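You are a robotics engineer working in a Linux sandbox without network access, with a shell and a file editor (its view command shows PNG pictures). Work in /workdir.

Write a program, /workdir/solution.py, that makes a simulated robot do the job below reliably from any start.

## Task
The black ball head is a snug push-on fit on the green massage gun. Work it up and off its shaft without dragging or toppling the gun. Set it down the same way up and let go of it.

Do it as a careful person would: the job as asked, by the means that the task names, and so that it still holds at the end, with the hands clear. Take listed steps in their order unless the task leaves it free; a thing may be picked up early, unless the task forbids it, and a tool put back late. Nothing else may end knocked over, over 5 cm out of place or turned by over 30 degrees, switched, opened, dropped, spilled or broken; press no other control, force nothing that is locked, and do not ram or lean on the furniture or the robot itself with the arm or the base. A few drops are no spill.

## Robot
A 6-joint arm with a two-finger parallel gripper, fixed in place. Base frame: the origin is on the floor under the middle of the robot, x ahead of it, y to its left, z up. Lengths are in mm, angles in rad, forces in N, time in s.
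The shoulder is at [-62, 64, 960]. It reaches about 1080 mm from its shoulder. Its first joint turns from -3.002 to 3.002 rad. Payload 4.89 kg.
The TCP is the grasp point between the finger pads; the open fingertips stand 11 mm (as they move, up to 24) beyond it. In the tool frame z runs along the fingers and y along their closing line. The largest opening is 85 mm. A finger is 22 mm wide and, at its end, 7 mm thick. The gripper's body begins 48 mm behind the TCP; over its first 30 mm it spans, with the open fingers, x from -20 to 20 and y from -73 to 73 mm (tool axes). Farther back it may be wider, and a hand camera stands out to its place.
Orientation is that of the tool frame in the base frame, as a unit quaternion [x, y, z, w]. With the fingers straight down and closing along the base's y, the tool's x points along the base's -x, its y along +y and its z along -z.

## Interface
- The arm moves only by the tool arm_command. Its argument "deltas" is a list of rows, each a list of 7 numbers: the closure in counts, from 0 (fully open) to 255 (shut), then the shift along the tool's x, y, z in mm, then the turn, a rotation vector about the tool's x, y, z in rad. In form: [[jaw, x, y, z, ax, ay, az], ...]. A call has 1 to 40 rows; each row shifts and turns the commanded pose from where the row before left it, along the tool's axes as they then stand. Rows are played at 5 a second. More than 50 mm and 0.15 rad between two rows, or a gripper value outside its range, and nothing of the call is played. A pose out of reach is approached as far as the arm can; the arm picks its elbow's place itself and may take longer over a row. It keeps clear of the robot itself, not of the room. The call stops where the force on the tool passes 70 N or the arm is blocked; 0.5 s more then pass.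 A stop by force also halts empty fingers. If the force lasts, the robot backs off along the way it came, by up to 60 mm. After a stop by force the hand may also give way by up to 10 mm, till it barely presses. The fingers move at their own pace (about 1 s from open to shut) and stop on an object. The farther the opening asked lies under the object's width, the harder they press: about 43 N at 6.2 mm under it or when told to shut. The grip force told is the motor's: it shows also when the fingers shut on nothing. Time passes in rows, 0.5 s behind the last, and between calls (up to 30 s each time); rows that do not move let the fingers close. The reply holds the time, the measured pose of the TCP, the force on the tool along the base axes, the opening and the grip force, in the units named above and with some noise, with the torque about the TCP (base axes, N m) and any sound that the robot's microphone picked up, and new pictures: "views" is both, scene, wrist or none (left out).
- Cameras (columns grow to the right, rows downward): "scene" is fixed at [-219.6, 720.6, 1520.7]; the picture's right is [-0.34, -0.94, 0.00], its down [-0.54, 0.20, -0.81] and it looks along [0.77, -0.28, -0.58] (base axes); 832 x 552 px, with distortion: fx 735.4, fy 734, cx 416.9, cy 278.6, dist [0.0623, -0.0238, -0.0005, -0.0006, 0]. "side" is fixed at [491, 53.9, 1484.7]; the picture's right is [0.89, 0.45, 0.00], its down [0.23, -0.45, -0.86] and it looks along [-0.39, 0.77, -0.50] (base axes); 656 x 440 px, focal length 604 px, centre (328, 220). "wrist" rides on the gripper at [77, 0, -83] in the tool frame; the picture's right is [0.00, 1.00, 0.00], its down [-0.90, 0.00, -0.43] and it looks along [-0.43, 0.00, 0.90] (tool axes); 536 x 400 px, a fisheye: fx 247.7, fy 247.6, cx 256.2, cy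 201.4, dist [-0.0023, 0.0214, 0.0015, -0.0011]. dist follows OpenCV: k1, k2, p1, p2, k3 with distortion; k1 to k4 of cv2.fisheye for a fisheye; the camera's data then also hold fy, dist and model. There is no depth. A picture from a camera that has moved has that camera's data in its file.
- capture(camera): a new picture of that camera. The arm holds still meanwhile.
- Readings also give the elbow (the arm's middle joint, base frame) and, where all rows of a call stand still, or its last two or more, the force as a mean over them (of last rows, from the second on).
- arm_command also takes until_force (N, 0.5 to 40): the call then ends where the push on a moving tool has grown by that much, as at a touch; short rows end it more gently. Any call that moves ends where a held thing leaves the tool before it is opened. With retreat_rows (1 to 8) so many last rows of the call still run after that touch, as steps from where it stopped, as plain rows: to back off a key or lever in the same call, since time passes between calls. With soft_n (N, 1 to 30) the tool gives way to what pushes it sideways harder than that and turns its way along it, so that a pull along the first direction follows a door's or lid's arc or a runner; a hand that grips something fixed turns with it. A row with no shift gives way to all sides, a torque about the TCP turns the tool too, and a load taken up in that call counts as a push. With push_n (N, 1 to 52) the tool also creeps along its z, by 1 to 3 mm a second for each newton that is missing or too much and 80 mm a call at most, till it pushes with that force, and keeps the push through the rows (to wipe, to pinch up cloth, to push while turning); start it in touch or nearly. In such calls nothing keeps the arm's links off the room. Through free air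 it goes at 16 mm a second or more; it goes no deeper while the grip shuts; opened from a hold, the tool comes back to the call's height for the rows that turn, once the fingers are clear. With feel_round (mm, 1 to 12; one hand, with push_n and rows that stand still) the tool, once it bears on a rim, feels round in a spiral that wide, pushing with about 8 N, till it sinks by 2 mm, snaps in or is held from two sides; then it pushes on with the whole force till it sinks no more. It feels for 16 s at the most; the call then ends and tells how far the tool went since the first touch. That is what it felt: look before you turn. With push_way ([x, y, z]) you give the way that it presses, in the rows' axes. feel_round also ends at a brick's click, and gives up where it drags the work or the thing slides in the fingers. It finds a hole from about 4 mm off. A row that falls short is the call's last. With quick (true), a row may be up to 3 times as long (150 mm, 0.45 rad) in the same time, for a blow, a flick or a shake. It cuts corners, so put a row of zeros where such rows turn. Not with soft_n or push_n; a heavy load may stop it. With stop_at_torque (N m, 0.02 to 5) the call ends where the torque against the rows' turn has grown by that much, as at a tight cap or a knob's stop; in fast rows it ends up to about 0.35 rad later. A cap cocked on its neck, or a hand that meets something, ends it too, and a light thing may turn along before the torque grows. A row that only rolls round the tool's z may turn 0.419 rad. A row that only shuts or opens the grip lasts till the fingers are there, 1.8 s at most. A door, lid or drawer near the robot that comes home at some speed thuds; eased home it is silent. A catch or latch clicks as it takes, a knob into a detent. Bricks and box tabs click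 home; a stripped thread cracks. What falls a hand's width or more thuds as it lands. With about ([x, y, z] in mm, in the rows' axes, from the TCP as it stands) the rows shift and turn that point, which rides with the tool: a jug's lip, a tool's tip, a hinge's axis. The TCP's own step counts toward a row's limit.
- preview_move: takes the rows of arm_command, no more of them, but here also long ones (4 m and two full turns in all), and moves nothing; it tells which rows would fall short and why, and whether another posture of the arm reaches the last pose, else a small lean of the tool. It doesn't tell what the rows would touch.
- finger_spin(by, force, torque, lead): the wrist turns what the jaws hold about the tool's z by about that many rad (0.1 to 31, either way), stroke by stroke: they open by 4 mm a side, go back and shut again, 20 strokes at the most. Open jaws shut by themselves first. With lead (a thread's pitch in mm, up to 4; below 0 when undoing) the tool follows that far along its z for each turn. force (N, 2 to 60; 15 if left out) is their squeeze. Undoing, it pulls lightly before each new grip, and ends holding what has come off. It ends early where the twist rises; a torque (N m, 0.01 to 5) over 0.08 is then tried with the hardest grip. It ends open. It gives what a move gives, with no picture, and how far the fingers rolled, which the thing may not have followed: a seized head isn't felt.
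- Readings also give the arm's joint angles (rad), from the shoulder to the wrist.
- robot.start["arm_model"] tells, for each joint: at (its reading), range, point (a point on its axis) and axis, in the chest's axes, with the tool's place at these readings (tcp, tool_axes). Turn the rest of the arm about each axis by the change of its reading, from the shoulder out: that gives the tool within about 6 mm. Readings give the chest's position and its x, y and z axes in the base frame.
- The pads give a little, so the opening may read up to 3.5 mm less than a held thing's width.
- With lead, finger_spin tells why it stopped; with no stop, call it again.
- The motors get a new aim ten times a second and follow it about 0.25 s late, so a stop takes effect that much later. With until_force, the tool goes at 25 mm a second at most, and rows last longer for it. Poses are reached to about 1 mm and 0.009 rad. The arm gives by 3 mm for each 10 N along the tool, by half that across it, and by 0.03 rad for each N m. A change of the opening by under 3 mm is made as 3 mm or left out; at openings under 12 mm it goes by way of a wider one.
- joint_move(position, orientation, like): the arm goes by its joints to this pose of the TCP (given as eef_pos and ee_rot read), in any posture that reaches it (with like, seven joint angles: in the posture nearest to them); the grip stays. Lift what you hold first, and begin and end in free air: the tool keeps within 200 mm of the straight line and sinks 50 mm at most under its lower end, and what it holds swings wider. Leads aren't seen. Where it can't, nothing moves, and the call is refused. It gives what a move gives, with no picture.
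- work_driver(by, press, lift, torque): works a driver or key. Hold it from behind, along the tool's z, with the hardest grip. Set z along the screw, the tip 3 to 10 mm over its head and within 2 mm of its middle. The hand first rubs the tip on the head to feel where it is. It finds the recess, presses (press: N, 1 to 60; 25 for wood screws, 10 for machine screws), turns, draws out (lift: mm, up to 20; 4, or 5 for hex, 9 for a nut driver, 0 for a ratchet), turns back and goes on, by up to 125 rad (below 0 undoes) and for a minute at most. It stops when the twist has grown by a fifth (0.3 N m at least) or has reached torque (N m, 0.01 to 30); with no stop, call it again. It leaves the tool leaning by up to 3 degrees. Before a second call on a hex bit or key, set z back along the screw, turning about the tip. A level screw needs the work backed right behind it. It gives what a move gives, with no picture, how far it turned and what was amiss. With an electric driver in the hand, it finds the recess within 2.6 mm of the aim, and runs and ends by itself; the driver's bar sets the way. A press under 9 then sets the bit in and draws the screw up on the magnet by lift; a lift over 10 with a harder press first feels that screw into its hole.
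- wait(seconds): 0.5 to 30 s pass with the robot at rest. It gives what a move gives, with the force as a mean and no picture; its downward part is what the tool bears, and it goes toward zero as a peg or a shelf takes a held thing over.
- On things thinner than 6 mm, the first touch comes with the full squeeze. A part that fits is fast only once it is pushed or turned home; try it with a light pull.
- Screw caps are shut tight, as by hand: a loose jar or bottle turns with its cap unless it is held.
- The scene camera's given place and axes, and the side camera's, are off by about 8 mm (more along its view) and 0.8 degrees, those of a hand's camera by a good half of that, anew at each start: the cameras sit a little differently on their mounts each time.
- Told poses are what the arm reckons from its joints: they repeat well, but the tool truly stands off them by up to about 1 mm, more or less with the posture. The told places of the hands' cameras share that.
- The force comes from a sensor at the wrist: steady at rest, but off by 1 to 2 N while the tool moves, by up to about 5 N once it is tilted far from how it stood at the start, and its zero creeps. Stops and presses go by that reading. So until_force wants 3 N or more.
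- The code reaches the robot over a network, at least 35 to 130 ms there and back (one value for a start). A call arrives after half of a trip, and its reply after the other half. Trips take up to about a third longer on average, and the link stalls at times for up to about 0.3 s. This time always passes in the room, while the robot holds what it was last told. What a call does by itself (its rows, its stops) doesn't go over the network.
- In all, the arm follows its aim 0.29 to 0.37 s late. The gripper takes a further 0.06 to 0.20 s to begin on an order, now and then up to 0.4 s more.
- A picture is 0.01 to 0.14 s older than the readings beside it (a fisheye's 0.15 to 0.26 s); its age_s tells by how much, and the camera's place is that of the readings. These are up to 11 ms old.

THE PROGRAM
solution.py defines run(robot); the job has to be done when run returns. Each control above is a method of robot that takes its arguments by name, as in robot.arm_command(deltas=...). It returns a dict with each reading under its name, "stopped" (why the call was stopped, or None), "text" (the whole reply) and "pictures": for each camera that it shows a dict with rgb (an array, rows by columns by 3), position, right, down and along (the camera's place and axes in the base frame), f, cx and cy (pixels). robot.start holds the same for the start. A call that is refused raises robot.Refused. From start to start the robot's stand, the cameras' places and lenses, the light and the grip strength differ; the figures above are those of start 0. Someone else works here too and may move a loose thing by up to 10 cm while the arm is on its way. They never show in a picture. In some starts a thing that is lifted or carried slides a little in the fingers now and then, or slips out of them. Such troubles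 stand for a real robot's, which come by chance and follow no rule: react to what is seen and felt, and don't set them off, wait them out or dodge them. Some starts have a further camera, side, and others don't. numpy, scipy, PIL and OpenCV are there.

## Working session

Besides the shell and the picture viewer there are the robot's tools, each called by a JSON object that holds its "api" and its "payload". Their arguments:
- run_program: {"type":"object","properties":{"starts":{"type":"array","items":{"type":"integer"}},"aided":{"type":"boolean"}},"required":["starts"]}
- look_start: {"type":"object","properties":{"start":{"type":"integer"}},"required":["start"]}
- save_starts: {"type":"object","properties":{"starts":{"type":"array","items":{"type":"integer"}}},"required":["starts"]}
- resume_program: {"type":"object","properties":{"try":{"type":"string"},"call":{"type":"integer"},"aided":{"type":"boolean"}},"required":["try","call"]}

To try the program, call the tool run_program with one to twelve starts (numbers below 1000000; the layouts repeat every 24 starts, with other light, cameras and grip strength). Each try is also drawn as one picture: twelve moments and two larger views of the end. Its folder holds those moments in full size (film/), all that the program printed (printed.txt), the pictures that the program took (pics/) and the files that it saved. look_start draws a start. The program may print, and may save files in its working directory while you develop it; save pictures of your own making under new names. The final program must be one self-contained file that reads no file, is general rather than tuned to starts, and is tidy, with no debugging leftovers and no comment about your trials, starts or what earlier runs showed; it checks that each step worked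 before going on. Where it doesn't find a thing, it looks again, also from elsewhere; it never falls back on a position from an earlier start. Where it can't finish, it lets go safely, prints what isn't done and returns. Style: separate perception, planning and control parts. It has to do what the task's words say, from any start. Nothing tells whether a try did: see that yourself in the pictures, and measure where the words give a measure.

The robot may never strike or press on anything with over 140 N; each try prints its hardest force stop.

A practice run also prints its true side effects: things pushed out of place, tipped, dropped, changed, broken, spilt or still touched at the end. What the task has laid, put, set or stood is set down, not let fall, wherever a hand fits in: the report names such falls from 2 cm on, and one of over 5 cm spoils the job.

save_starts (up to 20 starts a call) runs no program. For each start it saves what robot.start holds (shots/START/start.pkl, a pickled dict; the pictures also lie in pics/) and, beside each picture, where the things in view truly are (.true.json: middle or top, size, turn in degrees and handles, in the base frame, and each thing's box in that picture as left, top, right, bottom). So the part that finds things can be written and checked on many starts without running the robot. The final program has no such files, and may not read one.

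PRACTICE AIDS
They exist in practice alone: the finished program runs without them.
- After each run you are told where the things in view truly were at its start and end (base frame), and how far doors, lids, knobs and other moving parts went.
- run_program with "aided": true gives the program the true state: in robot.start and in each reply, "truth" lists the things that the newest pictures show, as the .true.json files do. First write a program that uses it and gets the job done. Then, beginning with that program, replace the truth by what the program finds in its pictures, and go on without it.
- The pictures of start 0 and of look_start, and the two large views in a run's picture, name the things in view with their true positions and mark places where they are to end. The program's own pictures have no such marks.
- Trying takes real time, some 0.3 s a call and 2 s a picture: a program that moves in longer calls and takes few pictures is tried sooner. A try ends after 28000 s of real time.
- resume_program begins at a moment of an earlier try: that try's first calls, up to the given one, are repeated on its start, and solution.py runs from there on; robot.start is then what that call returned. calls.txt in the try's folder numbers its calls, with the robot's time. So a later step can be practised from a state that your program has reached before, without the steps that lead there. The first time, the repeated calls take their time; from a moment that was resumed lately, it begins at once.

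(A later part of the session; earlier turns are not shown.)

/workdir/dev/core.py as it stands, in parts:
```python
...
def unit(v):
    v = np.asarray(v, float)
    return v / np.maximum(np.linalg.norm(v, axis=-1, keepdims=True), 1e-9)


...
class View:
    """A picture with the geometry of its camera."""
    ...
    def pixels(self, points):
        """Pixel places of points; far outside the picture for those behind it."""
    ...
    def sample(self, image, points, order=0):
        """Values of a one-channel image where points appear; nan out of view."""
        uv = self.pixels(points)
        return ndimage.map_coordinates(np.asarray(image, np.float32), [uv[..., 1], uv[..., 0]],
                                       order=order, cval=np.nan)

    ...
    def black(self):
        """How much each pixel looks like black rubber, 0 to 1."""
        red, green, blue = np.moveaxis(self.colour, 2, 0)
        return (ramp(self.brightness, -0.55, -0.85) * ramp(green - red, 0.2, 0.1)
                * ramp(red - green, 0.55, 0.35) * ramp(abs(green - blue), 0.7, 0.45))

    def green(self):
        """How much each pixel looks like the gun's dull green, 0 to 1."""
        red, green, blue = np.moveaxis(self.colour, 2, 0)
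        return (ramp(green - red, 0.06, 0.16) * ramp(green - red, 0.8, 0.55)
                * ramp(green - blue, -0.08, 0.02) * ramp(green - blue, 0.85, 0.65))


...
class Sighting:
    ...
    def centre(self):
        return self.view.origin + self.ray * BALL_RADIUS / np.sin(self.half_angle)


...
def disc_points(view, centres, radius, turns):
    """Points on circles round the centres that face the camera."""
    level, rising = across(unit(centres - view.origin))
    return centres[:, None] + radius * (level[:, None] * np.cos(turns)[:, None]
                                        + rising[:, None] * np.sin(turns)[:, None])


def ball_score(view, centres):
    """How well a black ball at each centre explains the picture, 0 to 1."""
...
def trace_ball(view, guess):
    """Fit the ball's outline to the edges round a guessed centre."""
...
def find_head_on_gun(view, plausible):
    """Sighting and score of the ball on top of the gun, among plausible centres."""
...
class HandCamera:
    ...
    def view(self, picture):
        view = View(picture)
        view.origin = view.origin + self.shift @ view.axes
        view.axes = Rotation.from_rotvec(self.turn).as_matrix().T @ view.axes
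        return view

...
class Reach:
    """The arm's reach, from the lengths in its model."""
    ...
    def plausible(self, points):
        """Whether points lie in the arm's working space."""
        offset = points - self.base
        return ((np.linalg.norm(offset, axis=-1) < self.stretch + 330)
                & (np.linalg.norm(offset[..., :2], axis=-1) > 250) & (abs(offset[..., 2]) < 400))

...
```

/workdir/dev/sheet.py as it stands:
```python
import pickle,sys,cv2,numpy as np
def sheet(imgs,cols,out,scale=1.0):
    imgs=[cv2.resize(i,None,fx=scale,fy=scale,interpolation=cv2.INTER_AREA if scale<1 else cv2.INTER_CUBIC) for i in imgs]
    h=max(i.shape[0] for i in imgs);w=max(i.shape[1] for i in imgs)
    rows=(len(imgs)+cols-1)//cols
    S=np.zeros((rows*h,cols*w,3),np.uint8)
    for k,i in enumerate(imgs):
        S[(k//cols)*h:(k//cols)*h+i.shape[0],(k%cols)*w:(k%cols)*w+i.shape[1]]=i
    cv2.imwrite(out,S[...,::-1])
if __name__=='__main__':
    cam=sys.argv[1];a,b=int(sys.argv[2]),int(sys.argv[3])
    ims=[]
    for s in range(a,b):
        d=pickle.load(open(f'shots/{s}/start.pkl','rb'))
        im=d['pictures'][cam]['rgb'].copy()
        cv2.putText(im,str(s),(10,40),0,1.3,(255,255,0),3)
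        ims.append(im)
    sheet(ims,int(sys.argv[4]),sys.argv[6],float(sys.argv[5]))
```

```bash
cd /workdir && for s in 14 21; do echo "== $s"; sed -n 12,48p runs/009_start$s/log.txt | cut -c1-190 | sed 's/| gun.*//'; echo ...; tail -5 runs/009_start$s/log.txt | cut -c1-190; done
```

```text
== 14
## sight 0.51 0.72 [ 298.7  720.8 1016.2]
## calib [ 301.4  725.7 1015.5] 0.29 [-0.9  2.8  4.8] [-3.4 -0.2  0.1]
  9 arm1 t=18.7 p=[295.6,710.0,1071.3] F=[0.3,-0.5,0.4] w=85.2 g=0.1  |ston[301,725,978]n-0.0 |head[301,725,1009]y-50t0 
 10 arm13 t=22.0 p=[300.0,725.0,1019.3] F=[0.37,-0.06,0.34] w=85.2 g=0.1  |ston[301,725,978]n-0.0 |head[301,725,1009]y-50t0 
 11 capture ['stopped', 'text', 'taken', 'truth', 'pictures'] |ston[301, 725, 978]n-0.0 |head[301, 725, 1009]y-50t0 
## at 0.79 [ 301.4  725.5 1016.9] [ 302.2  727.6 1015.5]
 12 arm8 t=25.4 p=[300.4,724.6,1019.9] F=[0.42,-0.95,2.38] w=43.5 g=42.7  |ston[301,725,978]n-0.0 |head[301,725,1009]y-51t0 
 13 capture ['stopped', 'text', 'taken', 'truth', 'pictures'] |ston[301, 725, 978]n-0.0 |head[301, 725, 1009]y-51t0 
## gripped 0.28 [ 297.2  714.4 1020.5] [ 299.6  721.6 1015.5]
 14 arm8 t=27.8 p=[300.6,725.0,1025.1] F=[0.44,-0.53,-0.71] w=43.5 g=42.9  |ston[301,726,983]n5.4 |head[301,726,1015]y-51t0 
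 15 arm20 t=32.4 p=[300.6,725.4,1025.9] F=[0.19,-0.07,-0.54] w=43.5 g=42.6  |ston[301,726,982]n4.3 |head[301,726,1016]y-50t0 
## rock 3.09 2.92 6.50
 16 arm5 t=34.2 p=[300.6,725.3,1025.9] F=[0.13,-0.09,-0.5] w=43.5 g=42.3  |ston[301,726,982]n4.3 |head[301,726,1016]y-50t0 
 17 arm20 t=38.9 p=[300.6,725.2,1026.1] F=[0.25,0.15,-0.44] w=43.5 g=42.3  |ston[301,726,981]n3.1 |head[301,726,1016]y-50t0 
## rock 2.88 2.82 6.88
 18 arm5 t=40.5 p=[300.6,725.0,1026.8] F=[0.15,0.14,-0.47] w=43.5 g=42.4  |ston[301,726,982]n3.9 |head[301,726,1017]y-50t0 
 19 arm20 t=45.2 p=[300.1,724.8,1027.7] F=[-0.15,-0.37,1.29] w=43.5 g=42.7  |ston[300,726,978]n-0.0 |head[300,726,1017]y-50t0 
## rock 2.85 1.09 7.30
 20 arm5 t=46.9 p=[300.1,724.8,1027.7] F=[0.3,-0.49,1.14] w=43.5 g=42.9  |ston[300,726,978]n-0.0 |head[300,726,1017]y-50t0 
 21 arm5 t=48.5 p=[300.3,726.0,1028.8] F=[0.24,-0.16,-0.01] w=43.5 g=42.8  |ston[300,726,978]n-0.0 |head[301,727,1018]y-51t0 
 22 arm20 t=53.2 p=[300.5,725.2,1029.3] F=[0.1,0.05,0.08] w=43.5 g=42.9  |ston[300,726,978]n-0.0 |head[301,726,1019]y-50t0 
## rock 2.39 2.30 9.12
 23 arm5 t=54.9 p=[300.5,725.2,1029.3] F=[0.09,0.07,0.04] w=43.5 g=43.2  |ston[300,726,978]n-0.0 |head[301,726,1019]y-50t0 
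 24 arm20 t=59.5 p=[300.3,725.7,1029.7] F=[-0.06,-0.31,0.49] w=43.5 g=42.8  |ston[300,726,978]n-0.0 |head[301,727,1020]y-51t0 
## rock 2.34 1.89 9.69
 25 arm5 t=61.2 p=[300.3,725.7,1029.7] F=[-0.12,-0.45,0.55] w=43.5 g=43.5  |ston[300,726,978]n-0.0 |head[300,727,1020]y-51t0 
 26 arm5 t=62.8 p=[300.4,725.7,1030.9] F=[0.3,-0.71,0.57] w=43.5 g=43.0  |ston[300,726,978]n-0.0 |head[301,727,1020]y-51t0 
 27 arm5 t=64.5 p=[300.3,725.7,1031.7] F=[0.34,-0.34,0.13] w=43.5 g=42.5  |ston[300,726,978]n-0.0 |head[301,727,1021]y-51t0 
 28 arm20 t=69.2 p=[299.9,725.1,1031.6] F=[0.15,-0.13,-0.01] w=43.5 g=42.7  |ston[300,726,978]n-0.0 |head[300,725,1025]y-51t1 
## rock 2.25 2.39 11.81
 29 arm5 t=70.8 p=[299.9,725.1,1032.6] F=[0.07,0.25,0.09] w=43.5 g=42.2  |ston[300,726,978]n-0.0 |head[300,725,1026]y-51t1 
 30 arm20 t=75.5 p=[300.6,725.3,1032.2] F=[0.16,0.15,0.27] w=43.5 g=42.4  |ston[300,726,978]n-0.0 |head[300,725,1026]y-51t1 
## rock 2.29 2.11 12.35
 31 arm5 t=77.2 p=[300.7,725.3,1033.1] F=[0.24,-0.07,-0.1] w=43.5 g=42.5  |ston[300,726,978]n-0.0 |head[300,725,1027]y-51t1 
 32 arm20 t=81.8 p=[300.7,725.6,1033.3] F=[0.16,-0.33,-0.25] w=43.5 g=42.9  |ston[300,726,978]n-0.0 |head[300,725,1027]y-51t1 
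## rock 2.48 2.63 12.98
 33 arm5 t=83.5 p=[300.7,725.6,1033.3] F=[0.17,-0.35,-0.24] w=43.5 g=43.1  |ston[300,726,978]n-0.0 |head[300,725,1027]y-51t1 
...
123 arm5 t=332.0 p=[300.7,726.0,1071.8] F=[0.04,-0.03,0.06] w=43.2 g=41.6  |ston[300,726,978]n-0.0 |head[299,721,1076]y-50t3 | gun[329,767,915]y144t0 
124 arm20 t=336.7 p=[300.5,726.1,1072.4] F=[0.06,-0.3,0.18] w=43.2 g=41.0  |ston[300,726,978]n-0.0 |head[299,722,1076]y-50t3 | gun[329,767,915]y144t0 
## rock 2.32 2.20 52.76
125 arm5 t=338.4 p=[300.5,726.2,1073.2] F=[0.28,-0.47,0.23] w=43.2 g=41.2  |ston[300,726,978]n-0.0 |head[299,722,1077]y-50t3 | gun[329,767,915]y144t0 
126 arm5 t=340.0 p=[300.5,726.3,1073.2] F=[0.33,-0.45,0.21] w=43.2 g=41.5  |ston[300,726,978]n-0.0 |head[299,722,1077]y-50t3 | gun[329,767,915]y144t0 
== 21
## sight 0.13 0.69 [ 286.   717.6 1012. ]
## calib [ 283.5  717.9 1015.7] 0.29 [ 2.   1.5 -0.4] [-3.9  3.   1.3]
  9 arm1 t=19.2 p=[278.3,701.6,1070.5] F=[0.5,0.7,-0.3] w=85.1 g=0.1  |ston[284,718,978]n-0.0 |head[284,718,1009]y-48t0 
 10 arm14 t=22.7 p=[282.7,717.3,1018.3] F=[0.27,0.55,-0.15] w=85.1 g=0.1  |ston[284,718,978]n-0.0 |head[284,718,1009]y-48t0 
 11 capture ['stopped', 'text', 'taken', 'truth', 'pictures'] |ston[284, 718, 978]n-0.0 |head[284, 718, 1009]y-48t0 
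## at 0.76 [ 283.5  719.4 1015.3] [ 283.3  718.7 1015.7]
 12 arm8 t=26.0 p=[283.1,716.8,1018.6] F=[0.72,0.04,1.48] w=43.7 g=41.6  |ston[283,718,978]n-0.0 |head[283,718,1009]y-48t0 
 13 capture ['stopped', 'text', 'taken', 'truth', 'pictures'] |ston[283, 718, 978]n-0.0 |head[283, 718, 1009]y-48t0 
## gripped 0.35 [ 279.1  706.8 1019.6] [ 280.9  712.4 1015.7]
 14 arm8 t=28.4 p=[282.8,716.6,1024.2] F=[0.43,0.23,-1.82] w=43.7 g=41.8  |ston[283,718,983]n5.7 |head[283,718,1015]y-48t0 
 15 arm20 t=33.0 p=[282.5,716.9,1024.6] F=[1.68,-0.01,-0.66] w=43.7 g=41.7  |ston[283,718,982]n4.6 |head[283,718,1015]y-49t0 
## rock 3.30 2.14 6.50
 16 arm5 t=34.7 p=[282.6,716.9,1025.4] F=[0.81,0.28,-0.82] w=43.7 g=40.9  |ston[283,718,983]n5.4 |head[283,718,1016]y-49t0 
 17 arm20 t=39.4 p=[282.7,717.2,1025.1] F=[0.84,-0.07,-0.88] w=43.7 g=41.0  |ston[283,718,981]n3.4 |head[283,718,1016]y-49t0 
## rock 2.30 2.36 7.12
 18 arm5 t=41.0 p=[282.8,717.2,1025.9] F=[0.75,-0.51,-0.62] w=43.7 g=40.9  |ston[283,718,982]n4.1 |head[283,718,1017]y-49t0 
 19 arm5 t=42.6 p=[282.8,717.2,1026.6] F=[0.05,-0.31,-0.82] w=43.7 g=40.8  |ston[283,718,983]n4.9 |head[283,718,1018]y-49t0 
 20 arm20 t=47.3 p=[282.1,717.0,1027.3] F=[0.33,0.34,-0.1] w=43.7 g=41.7  |ston[283,718,978]n-0.0 |head[283,718,1018]y-49t0 
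## rock 2.30 1.58 8.30
 21 arm5 t=48.9 p=[282.1,717.0,1027.3] F=[0.38,0.33,-0.16] w=43.7 g=40.8  |ston[283,718,978]n-0.0 |head[283,718,1018]y-49t0 
 22 arm5 t=50.6 p=[282.4,717.0,1028.3] F=[0.39,0.65,-0.92] w=43.7 g=41.6  |ston[283,718,978]n-0.0 |head[283,718,1019]y-49t0 
 23 arm20 t=55.2 p=[282.5,717.0,1028.4] F=[0.7,-0.03,-0.21] w=43.7 g=40.8  |ston[283,718,978]n-0.0 |head[282,717,1023]y-49t1 
## rock 2.40 1.69 9.85
 24 arm5 t=56.9 p=[282.2,717.2,1029.3] F=[0.62,0.21,-0.78] w=43.7 g=41.0  |ston[283,718,978]n-0.0 |head[282,717,1024]y-49t1 
 25 arm20 t=61.5 p=[282.6,717.0,1029.3] F=[0.33,0.39,-0.35] w=43.7 g=41.0  |ston[283,718,978]n-0.0 |head[283,717,1024]y-49t1 
## rock 2.26 1.83 10.61
 26 arm5 t=63.2 p=[282.7,716.9,1030.2] F=[0.15,0.38,-0.11] w=43.7 g=41.0  |ston[283,718,978]n-0.0 |head[283,717,1025]y-49t1 
 27 arm5 t=64.8 p=[282.7,716.9,1030.1] F=[0.12,0.37,-0.07] w=43.7 g=41.0  |ston[283,718,978]n-0.0 |head[283,717,1025]y-49t1 
 28 arm5 t=66.5 p=[282.5,717.0,1031.1] F=[0.0,0.54,-0.12] w=43.7 g=40.9  |ston[283,718,978]n-0.0 |head[283,717,1026]y-49t1 
 29 arm5 t=68.1 p=[282.6,717.1,1032.0] F=[-0.12,0.49,-0.74] w=43.7 g=41.0  |ston[283,718,978]n-0.0 |head[283,717,1027]y-49t1 
 30 arm20 t=72.8 p=[282.6,716.5,1032.9] F=[0.21,0.87,-0.68] w=43.7 g=41.1  |ston[283,718,978]n-0.0 |head[283,716,1028]y-49t1 
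## rock 2.22 2.16 13.68
 31 arm5 t=74.4 p=[282.6,716.5,1032.9] F=[0.14,0.85,-0.61] w=43.7 g=40.9  |ston[283,718,978]n-0.0 |head[283,716,1028]y-49t1 
 32 arm5 t=76.1 p=[282.7,716.5,1033.8] F=[0.65,0.67,-0.65] w=43.7 g=40.8  |ston[283,718,978]n-0.0 |head[283,716,1028]y-49t1 
 33 arm5 t=77.7 p=[282.7,716.5,1033.8] F=[0.72,0.64,-0.65] w=43.7 g=40.8  |ston[283,718,978]n-0.0 |head[283,716,1028]y-49t1 
 34 arm5 t=79.4 p=[282.6,716.7,1034.7] F=[0.23,-0.09,-0.72] w=43.7 g=40.8  |ston[283,718,978]n-0.0 |head[283,716,1029]y-49t1 
 35 arm5 t=81.0 p=[282.5,716.5,1035.6] F=[0.12,0.35,-1.06] w=43.7 g=40.9  |ston[283,718,978]n-0.0 |head[283,716,1030]y-49t1 
...
112 arm5 t=280.3 p=[283.0,716.8,1071.8] F=[0.51,-0.04,-1.37] w=45.5 g=41.3  |ston[283,718,978]n-0.0 |head[282,712,1080]y-48t4 | gun[311,760,915]y146t0 
113 arm20 t=284.9 p=[282.6,717.6,1072.6] F=[0.45,-0.07,-0.7] w=45.5 g=41.3  |ston[283,718,978]n-0.0 |head[281,712,1080]y-48t4 | gun[311,760,915]y146t0 
## rock 2.85 2.18 50.33
114 arm5 t=286.6 p=[282.6,717.6,1072.5] F=[0.51,-0.18,-0.66] w=45.5 g=41.0  |ston[283,718,978]n-0.0 |head[281,712,1080]y-48t4 | gun[311,760,915]y146t0 
115 arm5 t=288.2 p=[282.7,717.6,1073.7] F=[0.79,0.11,-0.53] w=45.5 g=41.1  |ston[283,718,978]n-0.0 |head[281,712,1081]y-48t4 | gun[311,760,915]y146t0 
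```

```bash
cd /workdir && ls runs/009_start22 runs/009_start22/film | head -40; cat > dev/t_moved.py <<'EOF'
import pickle,glob,numpy as np,sys
for r in sorted(glob.glob(sys.argv[1])):
    try: rec=pickle.load(open(r+'/rec.pkl','rb'))
    except Exception: continue
    first={};mx={};when={}
    for i,(n,kw,l) in enumerate(rec):
        for t in l.get('truth') or []:
            k=t['name']
            if k in('spare candle bulb','candle bulb','ball massage head'): continue
            c=np.array(t['centre'])
            first.setdefault(k,c)
            d=np.linalg.norm(c-first[k])
            if d>mx.get(k,1.5) and 'piston' not in k: mx[k]=round(d,1); when.setdefault(k,i)
    print(r[5:],list(rec[0][2]['pictures']),{k:(mx[k],when[k]) for k in mx if 'switch' not in k})
EOF
python3 dev/t_moved.py 'runs/00[789]*'; cat dev/t_map.py
```

```text
runs/009_start22:
calls.txt
film
film.png
log.txt
pics
printed.txt
rec.pkl
solution.py

runs/009_start22/film:
00_0s.png
01_14s.png
02_20s.png
03_32s.png
04_45s.png
05_58s.png
06_65s.png
07_76s.png
08_87s.png
09_99s.png
10_109s.png
11_118s.png
007_start1 ['scene', 'wrist', 'side'] {}
007_start15 ['scene', 'wrist', 'side'] {}
008_start10 ['scene', 'wrist', 'side'] {}
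008_start11 ['scene', 'wrist', 'side'] {}
008_start12 ['scene', 'wrist', 'side'] {'massage gun': (np.float64(2.2), 24)}
008_start5 ['scene', 'wrist', 'side'] {}
008_start6 ['scene', 'wrist', 'side'] {'massage gun': (np.float64(2.0), 18)}
008_start7 ['scene', 'wrist', 'side'] {}
008_start8 ['scene', 'wrist', 'side'] {}
008_start9 ['scene', 'wrist', 'side'] {}
009_start13 ['scene', 'wrist', 'side'] {'massage gun': (np.float64(2.2), 26)}
009_start14 ['scene', 'wrist', 'side'] {}
009_start16 ['scene', 'wrist', 'side'] {}
009_start17 ['scene', 'wrist', 'side'] {}
009_start18 ['scene', 'wrist', 'side'] {}
009_start19 ['scene', 'wrist', 'side'] {}
009_start20 ['scene', 'wrist', 'side'] {'massage gun': (np.float64(2.8), 25)}
009_start21 ['scene', 'wrist', 'side'] {}
009_start22 ['scene', 'wrist', 'side'] {}
009_start23 ['scene', 'wrist', 'side'] {'massage gun': (np.float64(2.2), 23)}
import pickle,sys
sys.path.insert(0,'dev')
from sheet import sheet
exec(open('dev/core.py').read())
ims=[]
for run in sys.argv[1:]:
    rec=pickle.load(open(f'runs/{run}/rec.pkl','rb'))
    pics=[l['pictures']['wrist'] for n,k,l in rec if n=='capture']
    vs=[View(p) for p in pics[:4]]
    c=np.array([t for t in rec[0][2]['truth'] if 'piston' in t['name']][0]['centre']);c[2]=860
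    for v in (vs[0],vs[1],vs[3]):
        im=v.rgb.copy();b=bare_counter(v);im[b]=im[b]*[1,0.7,1];g=v.green();im[...,1]=np.maximum(im[...,1],g*200)
        ims.append(im.astype(np.uint8))
    m=CounterMap(vs,c)
    im=np.dstack([np.clip(m.to_thing*3,0,255),np.clip(m.to_edge*2,0,255),(m.to_thing==0)*255]).astype(np.uint8)
    ims.append(cv2.resize(im,(400,400),interpolation=0))
sheet(ims,4,'dev/a.png',0.9)
```

View /workdir/runs/009_start22/film.png

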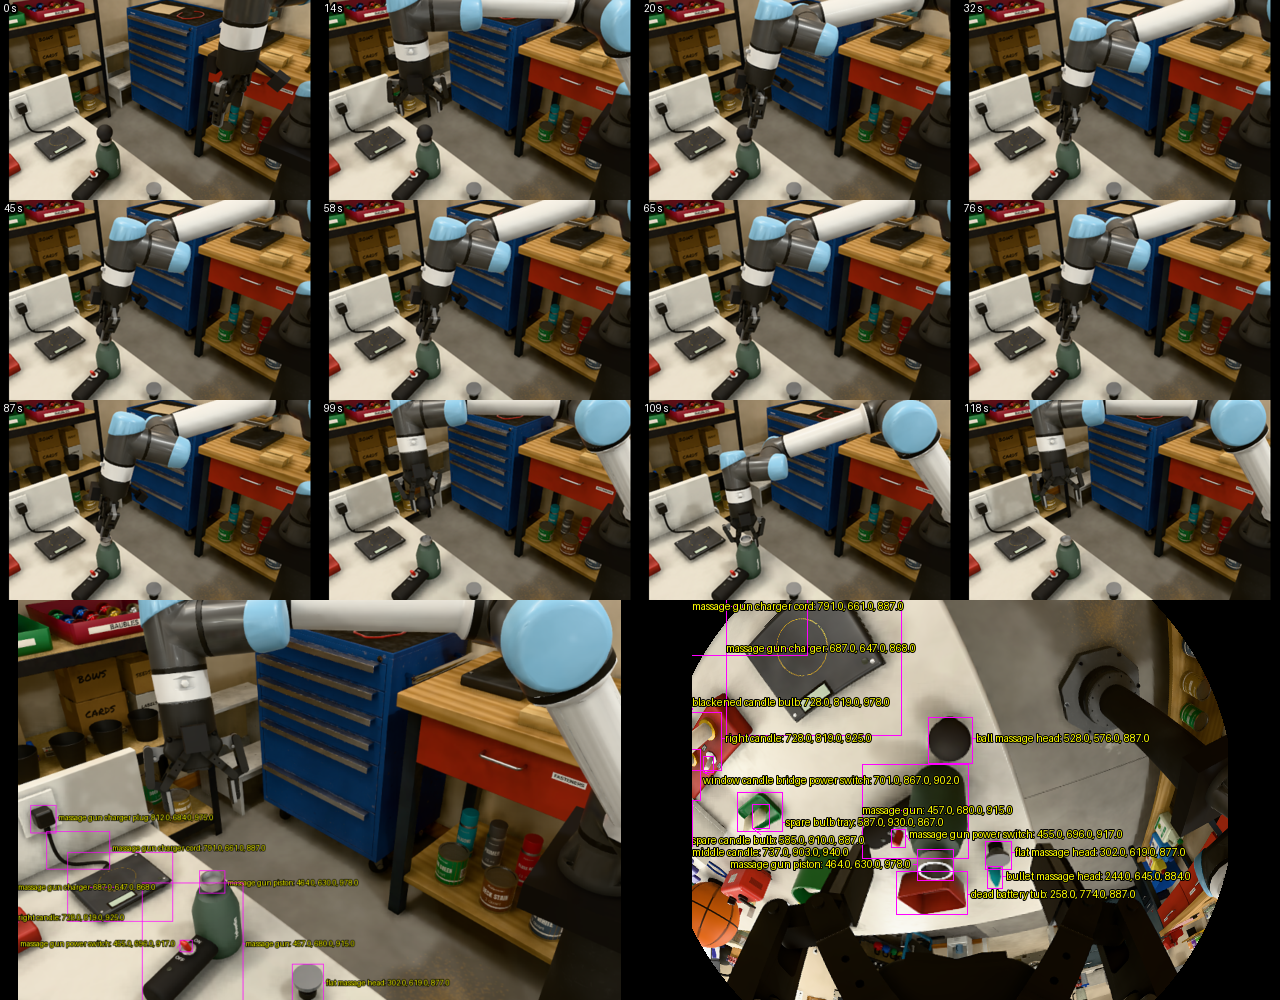

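```bash
cd /workdir && python3 dev/t_map.py 009_start22 009_start16 009_start20
```

```text
(no output)
```

View /workdir/dev/a.png

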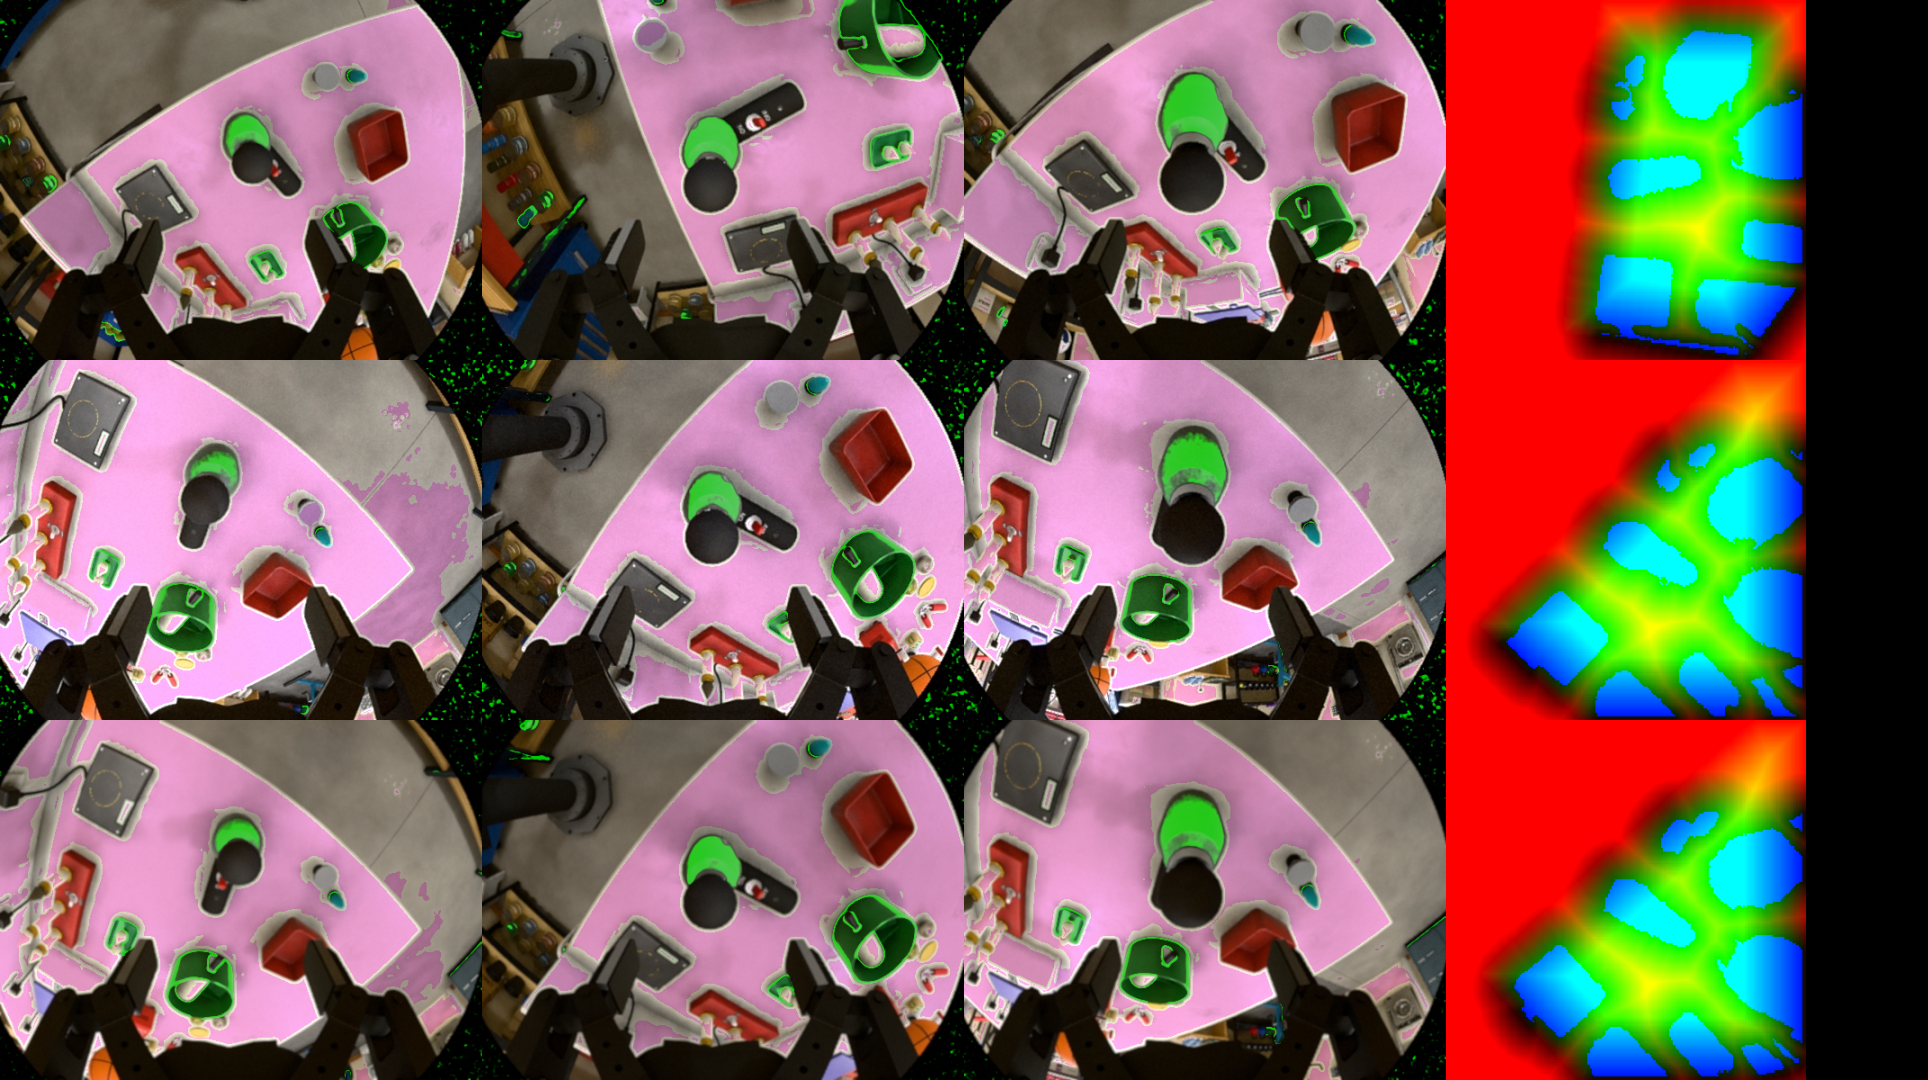

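```bash
cd /workdir && cat > dev/t_margin.py <<'EOF'
import pickle,sys,glob,time
exec(open('dev/core.py').read())
np.set_printoptions(precision=2,suppress=True,linewidth=200)
def both(view,reach,c):
    s,a=find_head_on_gun(view,lambda p:np.linalg.norm(p-c,axis=-1)<70)
    ray=unit(c-view.origin)
    f,b=find_head_on_gun(view,lambda p:reach.plausible(p)&(np.linalg.norm(np.cross(unit(p-view.origin),c-view.origin),axis=-1)>15))
    return (a if s else 0),(b if f else 0),(f.centre if f else None),ball_score(view,s.centre[None])[0] if s else 0
def truth(d):
    c=np.array([t for t in d['truth'] if 'piston' in t['name']][0]['centre']);c[2]=1014;return c
if sys.argv[1]=='w':
  for r in sorted(glob.glob('runs/00[789]*')):
    rec=pickle.load(open(r+'/rec.pkl','rb'));reach=Reach(rec[0][2]);c=truth(rec[0][2])
    pics=[rec[0][2]['pictures']['wrist']]+[l['pictures']['wrist'] for n,k,l in rec if n=='capture'][:4]
    o=[both(View(p),reach,c) for p in pics]
    print(r[5:],np.array([x[0] for x in o]),np.array([x[3] for x in o]),np.array([x[1] for x in o]),[x[2].astype(int) for x in o if x[1]>0.15])
else:
  import json
  for s in range(40):
    d=pickle.load(open(f'shots/{s}/start.pkl','rb'));reach=Reach(d);c=None
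    for j in glob.glob(f'shots/{s}/pics/*.true.json'):
        T=json.load(open(j));T=T if isinstance(T,list) else T.get('things',T)
        for t in T:
            if 'piston' in t['name'] or t['name']=='ball massage head': c=np.array(t.get('centre',t.get('middle')),float);c[2]=1014
    o=[both(View(d['pictures'][n]),reach,c) for n in ('scene','side','wrist')]
    print(s,np.array([x[0] for x in o]),np.array([x[1] for x in o]),[x[2].astype(int) for x in o if x[1]>0.15])
EOF
(python3 dev/t_margin.py w > /tmp/w.txt 2>&1 &) ; python3 dev/t_margin.py f > /tmp/f.txt 2>&1; sleep 20; cat /tmp/w.txt /tmp/f.txt
```

```text
007_start1 [0.   0.31 0.71 0.69 0.3 ] [0.   0.74 1.   1.   0.57] [0 0 0 0 0] []
007_start15 [0.72 0.2  0.44 0.47 0.15] [0.88 0.93 1.   1.   0.33] [0.32 0.14 0.   0.   0.  ] [array([313, 878, 878])]
008_start10 [0.   0.45 0.63 0.7  0.56] [0.   0.92 0.94 1.   0.94] [0.   0.11 0.   0.   0.  ] []
008_start11 [0.81 0.21 0.63 0.58 0.24] [0.93 0.95 0.96 1.   0.39] [0.   0.18 0.   0.13 0.  ] [array([204, 831, 844])]
008_start12 [0.93 0.41 0.77 0.69 0.46] [0.95 0.96 0.97 1.   0.64] [0.24 0.12 0.   0.   0.  ] [array([235, 850, 876])]
008_start5 [0.   0.36 0.74 0.38 0.7 ] [0.   0.9  1.   0.93 0.95] [0.   0.12 0.   0.18 0.  ] [array([198, 748, 745])]
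008_start6 [0.17 0.29 0.62 0.51 0.31] [0.61 0.94 0.94 0.96 0.48] [0.11 0.   0.   0.14 0.  ] []
008_start7 [0.77 0.32 0.65 0.53 0.12] [0.77 0.83 0.97 0.85 0.17] [0.23 0.13 0.   0.   0.12] [array([381, 965, 757])]
008_start8 [0.33 0.41 0.7  0.29 0.57] [0.73 0.95 1.   0.86 0.93] [0.16 0.   0.   0.   0.  ] [array([628, 683, 910])]
008_start9 [0.84 0.38 0.68 0.56 0.38] [0.98 0.88 0.98 0.87 0.56] [0.23 0.   0.   0.   0.  ] [array([566, 767, 864])]
009_start13 [0.51 0.42 0.83 0.4  0.61] [0.89 0.94 1.   0.91 0.89] [0.32 0.   0.   0.   0.  ] [array([475, 810, 873])]
009_start14 [0.89 0.26 0.7  0.62 0.51] [0.97 0.92 0.98 1.   0.88] [0.   0.16 0.   0.17 0.  ] [array([393, 797, 594]), array([157, 746, 581])]
009_start16 [0.   0.29 0.63 0.63 0.31] [0.   0.94 0.96 1.   0.56] [0.   0.   0.   0.14 0.  ] []
009_start17 [0.64 0.3  0.5  0.58 0.33] [0.84 0.93 0.97 1.   0.7 ] [0.15 0.14 0.   0.   0.  ] [array([334, 834, 882])]
009_start18 [0.52 0.44 0.78 0.8  0.52] [0.89 0.94 0.97 1.   0.7 ] [0 0 0 0 0] []
009_start19 [0.84 0.35 0.69 0.64 0.34] [0.88 0.91 1.   0.97 0.5 ] [0 0 0 0 0] []
009_start20 [0.53 0.23 0.61 0.64 0.15] [0.73 0.95 0.95 0.97 0.26] [0.2 0.  0.  0.  0. ] [array([ 377, 1019,  747])]
009_start21 [0.84 0.2  0.63 0.52 0.13] [0.94 0.92 0.96 0.9  0.29] [0.49 0.   0.   0.   0.11] [array([324, 927, 815])]
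009_start22 [0.67 0.48 0.84 0.41 0.72] [0.82 0.91 1.   0.91 1.  ] [0.44 0.   0.   0.   0.  ] [array([572, 661, 923])]
009_start23 [0.66 0.23 0.61 0.62 0.31] [0.74 0.89 1.   1.   0.53] [0.45 0.   0.   0.   0.1 ] [array([354, 890, 874])]
0 [0.94 0.71 0.11] [0.  0.4 0. ] [array([313, 918, 805])]
1 [0.59 0.92 0.  ] [0.25 0.27 0.  ] [array([333, 782, 933]), array([ 24, 989, 693])]
2 [0.94 0.61 0.  ] [0.19 0.33 0.  ] [array([243, 893, 865]), array([474, 809, 854])]
3 [0.83 0.74 0.  ] [0.28 0.25 0.  ] [array([-77, 932, 810]), array([339, 803, 851])]
4 [0.71 0.78 0.  ] [0.   0.19 0.  ] [array([230, 916, 746])]
5 [0.61 0.48 0.  ] [0.1  0.18 0.  ] [array([942, 308, 589])]
6 [0.8  0.82 0.17] [0.32 0.51 0.11] [array([509, 634, 809]), array([138, 970, 728])]
7 [0.84 0.91 0.77] [0.18 0.18 0.23] [array([140, 809, 865]), array([441, 748, 798]), array([381, 965, 757])]
8 [0.74 0.56 0.33] [0.27 0.   0.16] [array([562, 443, 783]), array([628, 683, 910])]
9 [0.8  0.8  0.84] [0.   0.27 0.23] [array([498, 661, 874]), array([566, 767, 864])]
10 [0.93 0.88 0.  ] [0.12 0.17 0.  ] [array([ 92, 941, 839])]
11 [0.91 0.56 0.81] [0 0 0] []
12 [0.6  0.89 0.93] [0.1  0.   0.24] [array([235, 850, 876])]
13 [0.72 0.6  0.51] [0.2  0.   0.32] [array([329, 920, 770]), array([475, 810, 873])]
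14 [0.7  0.82 0.89] [0.   0.21 0.  ] [array([ 56, 903, 856])]
15 [0.79 0.37 0.72] [0.   0.27 0.32] [array([ 115, 1021,  789]), array([313, 878, 878])]
16 [0.9  0.83 0.  ] [0.1  0.21 0.  ] [array([350, 845, 847])]
17 [0.7  0.82 0.64] [0.18 0.   0.15] [array([ 149, 1072,  727]), array([334, 834, 882])]
18 [0.97 0.86 0.52] [0.18 0.12 0.  ] [array([ 87, 818, 914])]
19 [0.74 0.73 0.84] [0.13 0.   0.  ] []
20 [0.72 0.84 0.53] [0.19 0.13 0.2 ] [array([126, 869, 827]), array([ 377, 1019,  747])]
21 [0.5  0.68 0.84] [0.19 0.13 0.49] [array([393, 615, 838]), array([324, 927, 815])]
22 [0.69 0.45 0.67] [0.   0.11 0.44] [array([572, 661, 923])]
23 [0.88 0.51 0.66] [0.1  0.   0.45] [array([354, 890, 874])]
24 [0.56 0.68 0.83] [0.56 0.13 0.13] [array([ 380,  710, 1009])]
25 [0.85 0.93 0.  ] [0.32 0.21 0.19] [array([560, 938, 729]), array([139, 886, 875]), array([278, 953, 860])]
26 [0.58 0.63 0.  ] [0.1  0.23 0.  ] [array([532, 755, 731])]
27 [0.72 0.75 0.  ] [0.   0.36 0.  ] [array([410, 663, 840])]
28 [0.69 0.7  0.  ] [0.69 0.18 0.12] [array([ 389,  699, 1027]), array([361, 780, 905])]
29 [0.7  0.77 0.12] [0.17 0.   0.15] [array([115, 783, 813]), array([397, 780, 913])]
30 [0.83 0.57 0.  ] [0.   0.34 0.  ] [array([195, 898, 808])]
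31 [0.67 0.56 0.84] [0.67 0.13 0.  ] [array([ 250,  771, 1005])]
32 [0.76 0.76 0.76] [0.   0.15 0.13] [array([634, 574, 863])]
33 [0.76 0.78 0.65] [0.18 0.19 0.21] [array([221, 754, 827]), array([524, 714, 849]), array([511, 915, 759])]
34 [0.8  0.87 0.  ] [0.19 0.18 0.18] [array([344, 887, 793]), array([ 57, 978, 777]), array([ 352, 1014,  848])]
35 [0.71 0.83 0.75] [0.26 0.25 0.77] [array([114, 774, 938]), array([401, 824, 871]), array([225, 797, 980])]
36 [0.53 0.73 0.  ] [0.17 0.32 0.  ] [array([174, 910, 901]), array([472, 777, 844])]
37 [0.57 0.6  0.84] [0.28 0.   0.  ] [array([130, 804, 763])]
38 [0.91 0.91 0.  ] [0.91 0.   0.  ] [array([ 293,  737, 1005])]
39 [0.97 0.8  0.6 ] [0.36 0.29 0.5 ] [array([387, 764, 855]), array([ 88, 854, 849]), array([345, 898, 887])]
```

```bash
cd /workdir && cat > dev/t_dec.py <<'EOF'
import pickle,sys
sys.path.insert(0,'dev')
from sheet import sheet
exec(open('dev/core.py').read())
np.set_printoptions(precision=2,suppress=True,linewidth=200)
ims=[]
for run in ['008_start7','009_start21','009_start20','007_start15']:
    rec=pickle.load(open(f'runs/{run}/rec.pkl','rb'))
    pics=[l['pictures']['wrist'] for n,k,l in rec if n=='capture']
    c=np.array([t for t in rec[0][2]['truth'] if 'piston' in t['name']][0]['centre']);c[2]=1014
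    for k in (0,3):
        v=View(pics[k]);s=trace_ball(v,c);u=v.pixels(s.centre).astype(int)
        sl=np.s_[max(u[1]-130,0):u[1]+60,u[0]-70:u[0]+70]
        ims+= [np.clip(255*(v.rgb[sl]/255)**0.6,0,255).astype(np.uint8),(np.dstack([v.black()[sl],v.green()[sl],0*v.black()[sl]])*255).astype(np.uint8)]
        if k==3:
            p=disc_points(v,s.centre[None],17,np.linspace(0,6.28,8,endpoint=False))
            print(run,[ (v.sample(v.colour[...,i],p)[0]) for i in range(3)], v.rgb[u[1],u[0]])
sheet(ims,8,'dev/a.png',1.6)
EOF
python3 dev/t_dec.py
```

```text
008_start7 [array([-2.25, -2.06, -1.73, -2.07, -2.4 , -2.45, -2.43, -2.32], dtype=float32), array([-2.54, -2.25, -1.77, -2.23, -2.74, -2.8 , -2.8 , -2.72], dtype=float32), array([-3.17, -2.54, -1.8 , -2.37, -3.34, -3.48, -3.62, -3.49], dtype=float32)] [17. 10.  2.]
009_start21 [array([-2.21, -2.02, -1.81, -2.23, -2.39, -2.48, -2.45, -2.39], dtype=float32), array([-2.62, -2.24, -1.96, -2.53, -2.89, -2.99, -3.  , -2.86], dtype=float32), array([-2.8 , -2.28, -1.94, -2.66, -3.06, -3.37, -3.36, -3.24], dtype=float32)] [18. 10.  6.]
009_start20 [array([-2.07, -1.96, -1.69, -2.22, -2.36, -2.43, -2.72, -2.12], dtype=float32), array([-2.31, -2.06, -1.75, -2.44, -2.65, -2.76, -3.15, -2.31], dtype=float32), array([-2.74, -2.2 , -1.8 , -2.85, -3.28, -3.52, -3.79, -2.74], dtype=float32)] [24. 17.  6.]
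007_start15 [array([-2.05, -1.84, -1.74, -2.09, -2.23, -2.29, -2.3 , -2.15], dtype=float32), array([-2.38, -2.04, -1.89, -2.33, -2.6 , -2.73, -2.75, -2.49], dtype=float32), array([-2.9 , -2.25, -2.01, -2.67, -2.99, -3.33, -3.48, -3.19], dtype=float32)] [24. 14.  5.]
```

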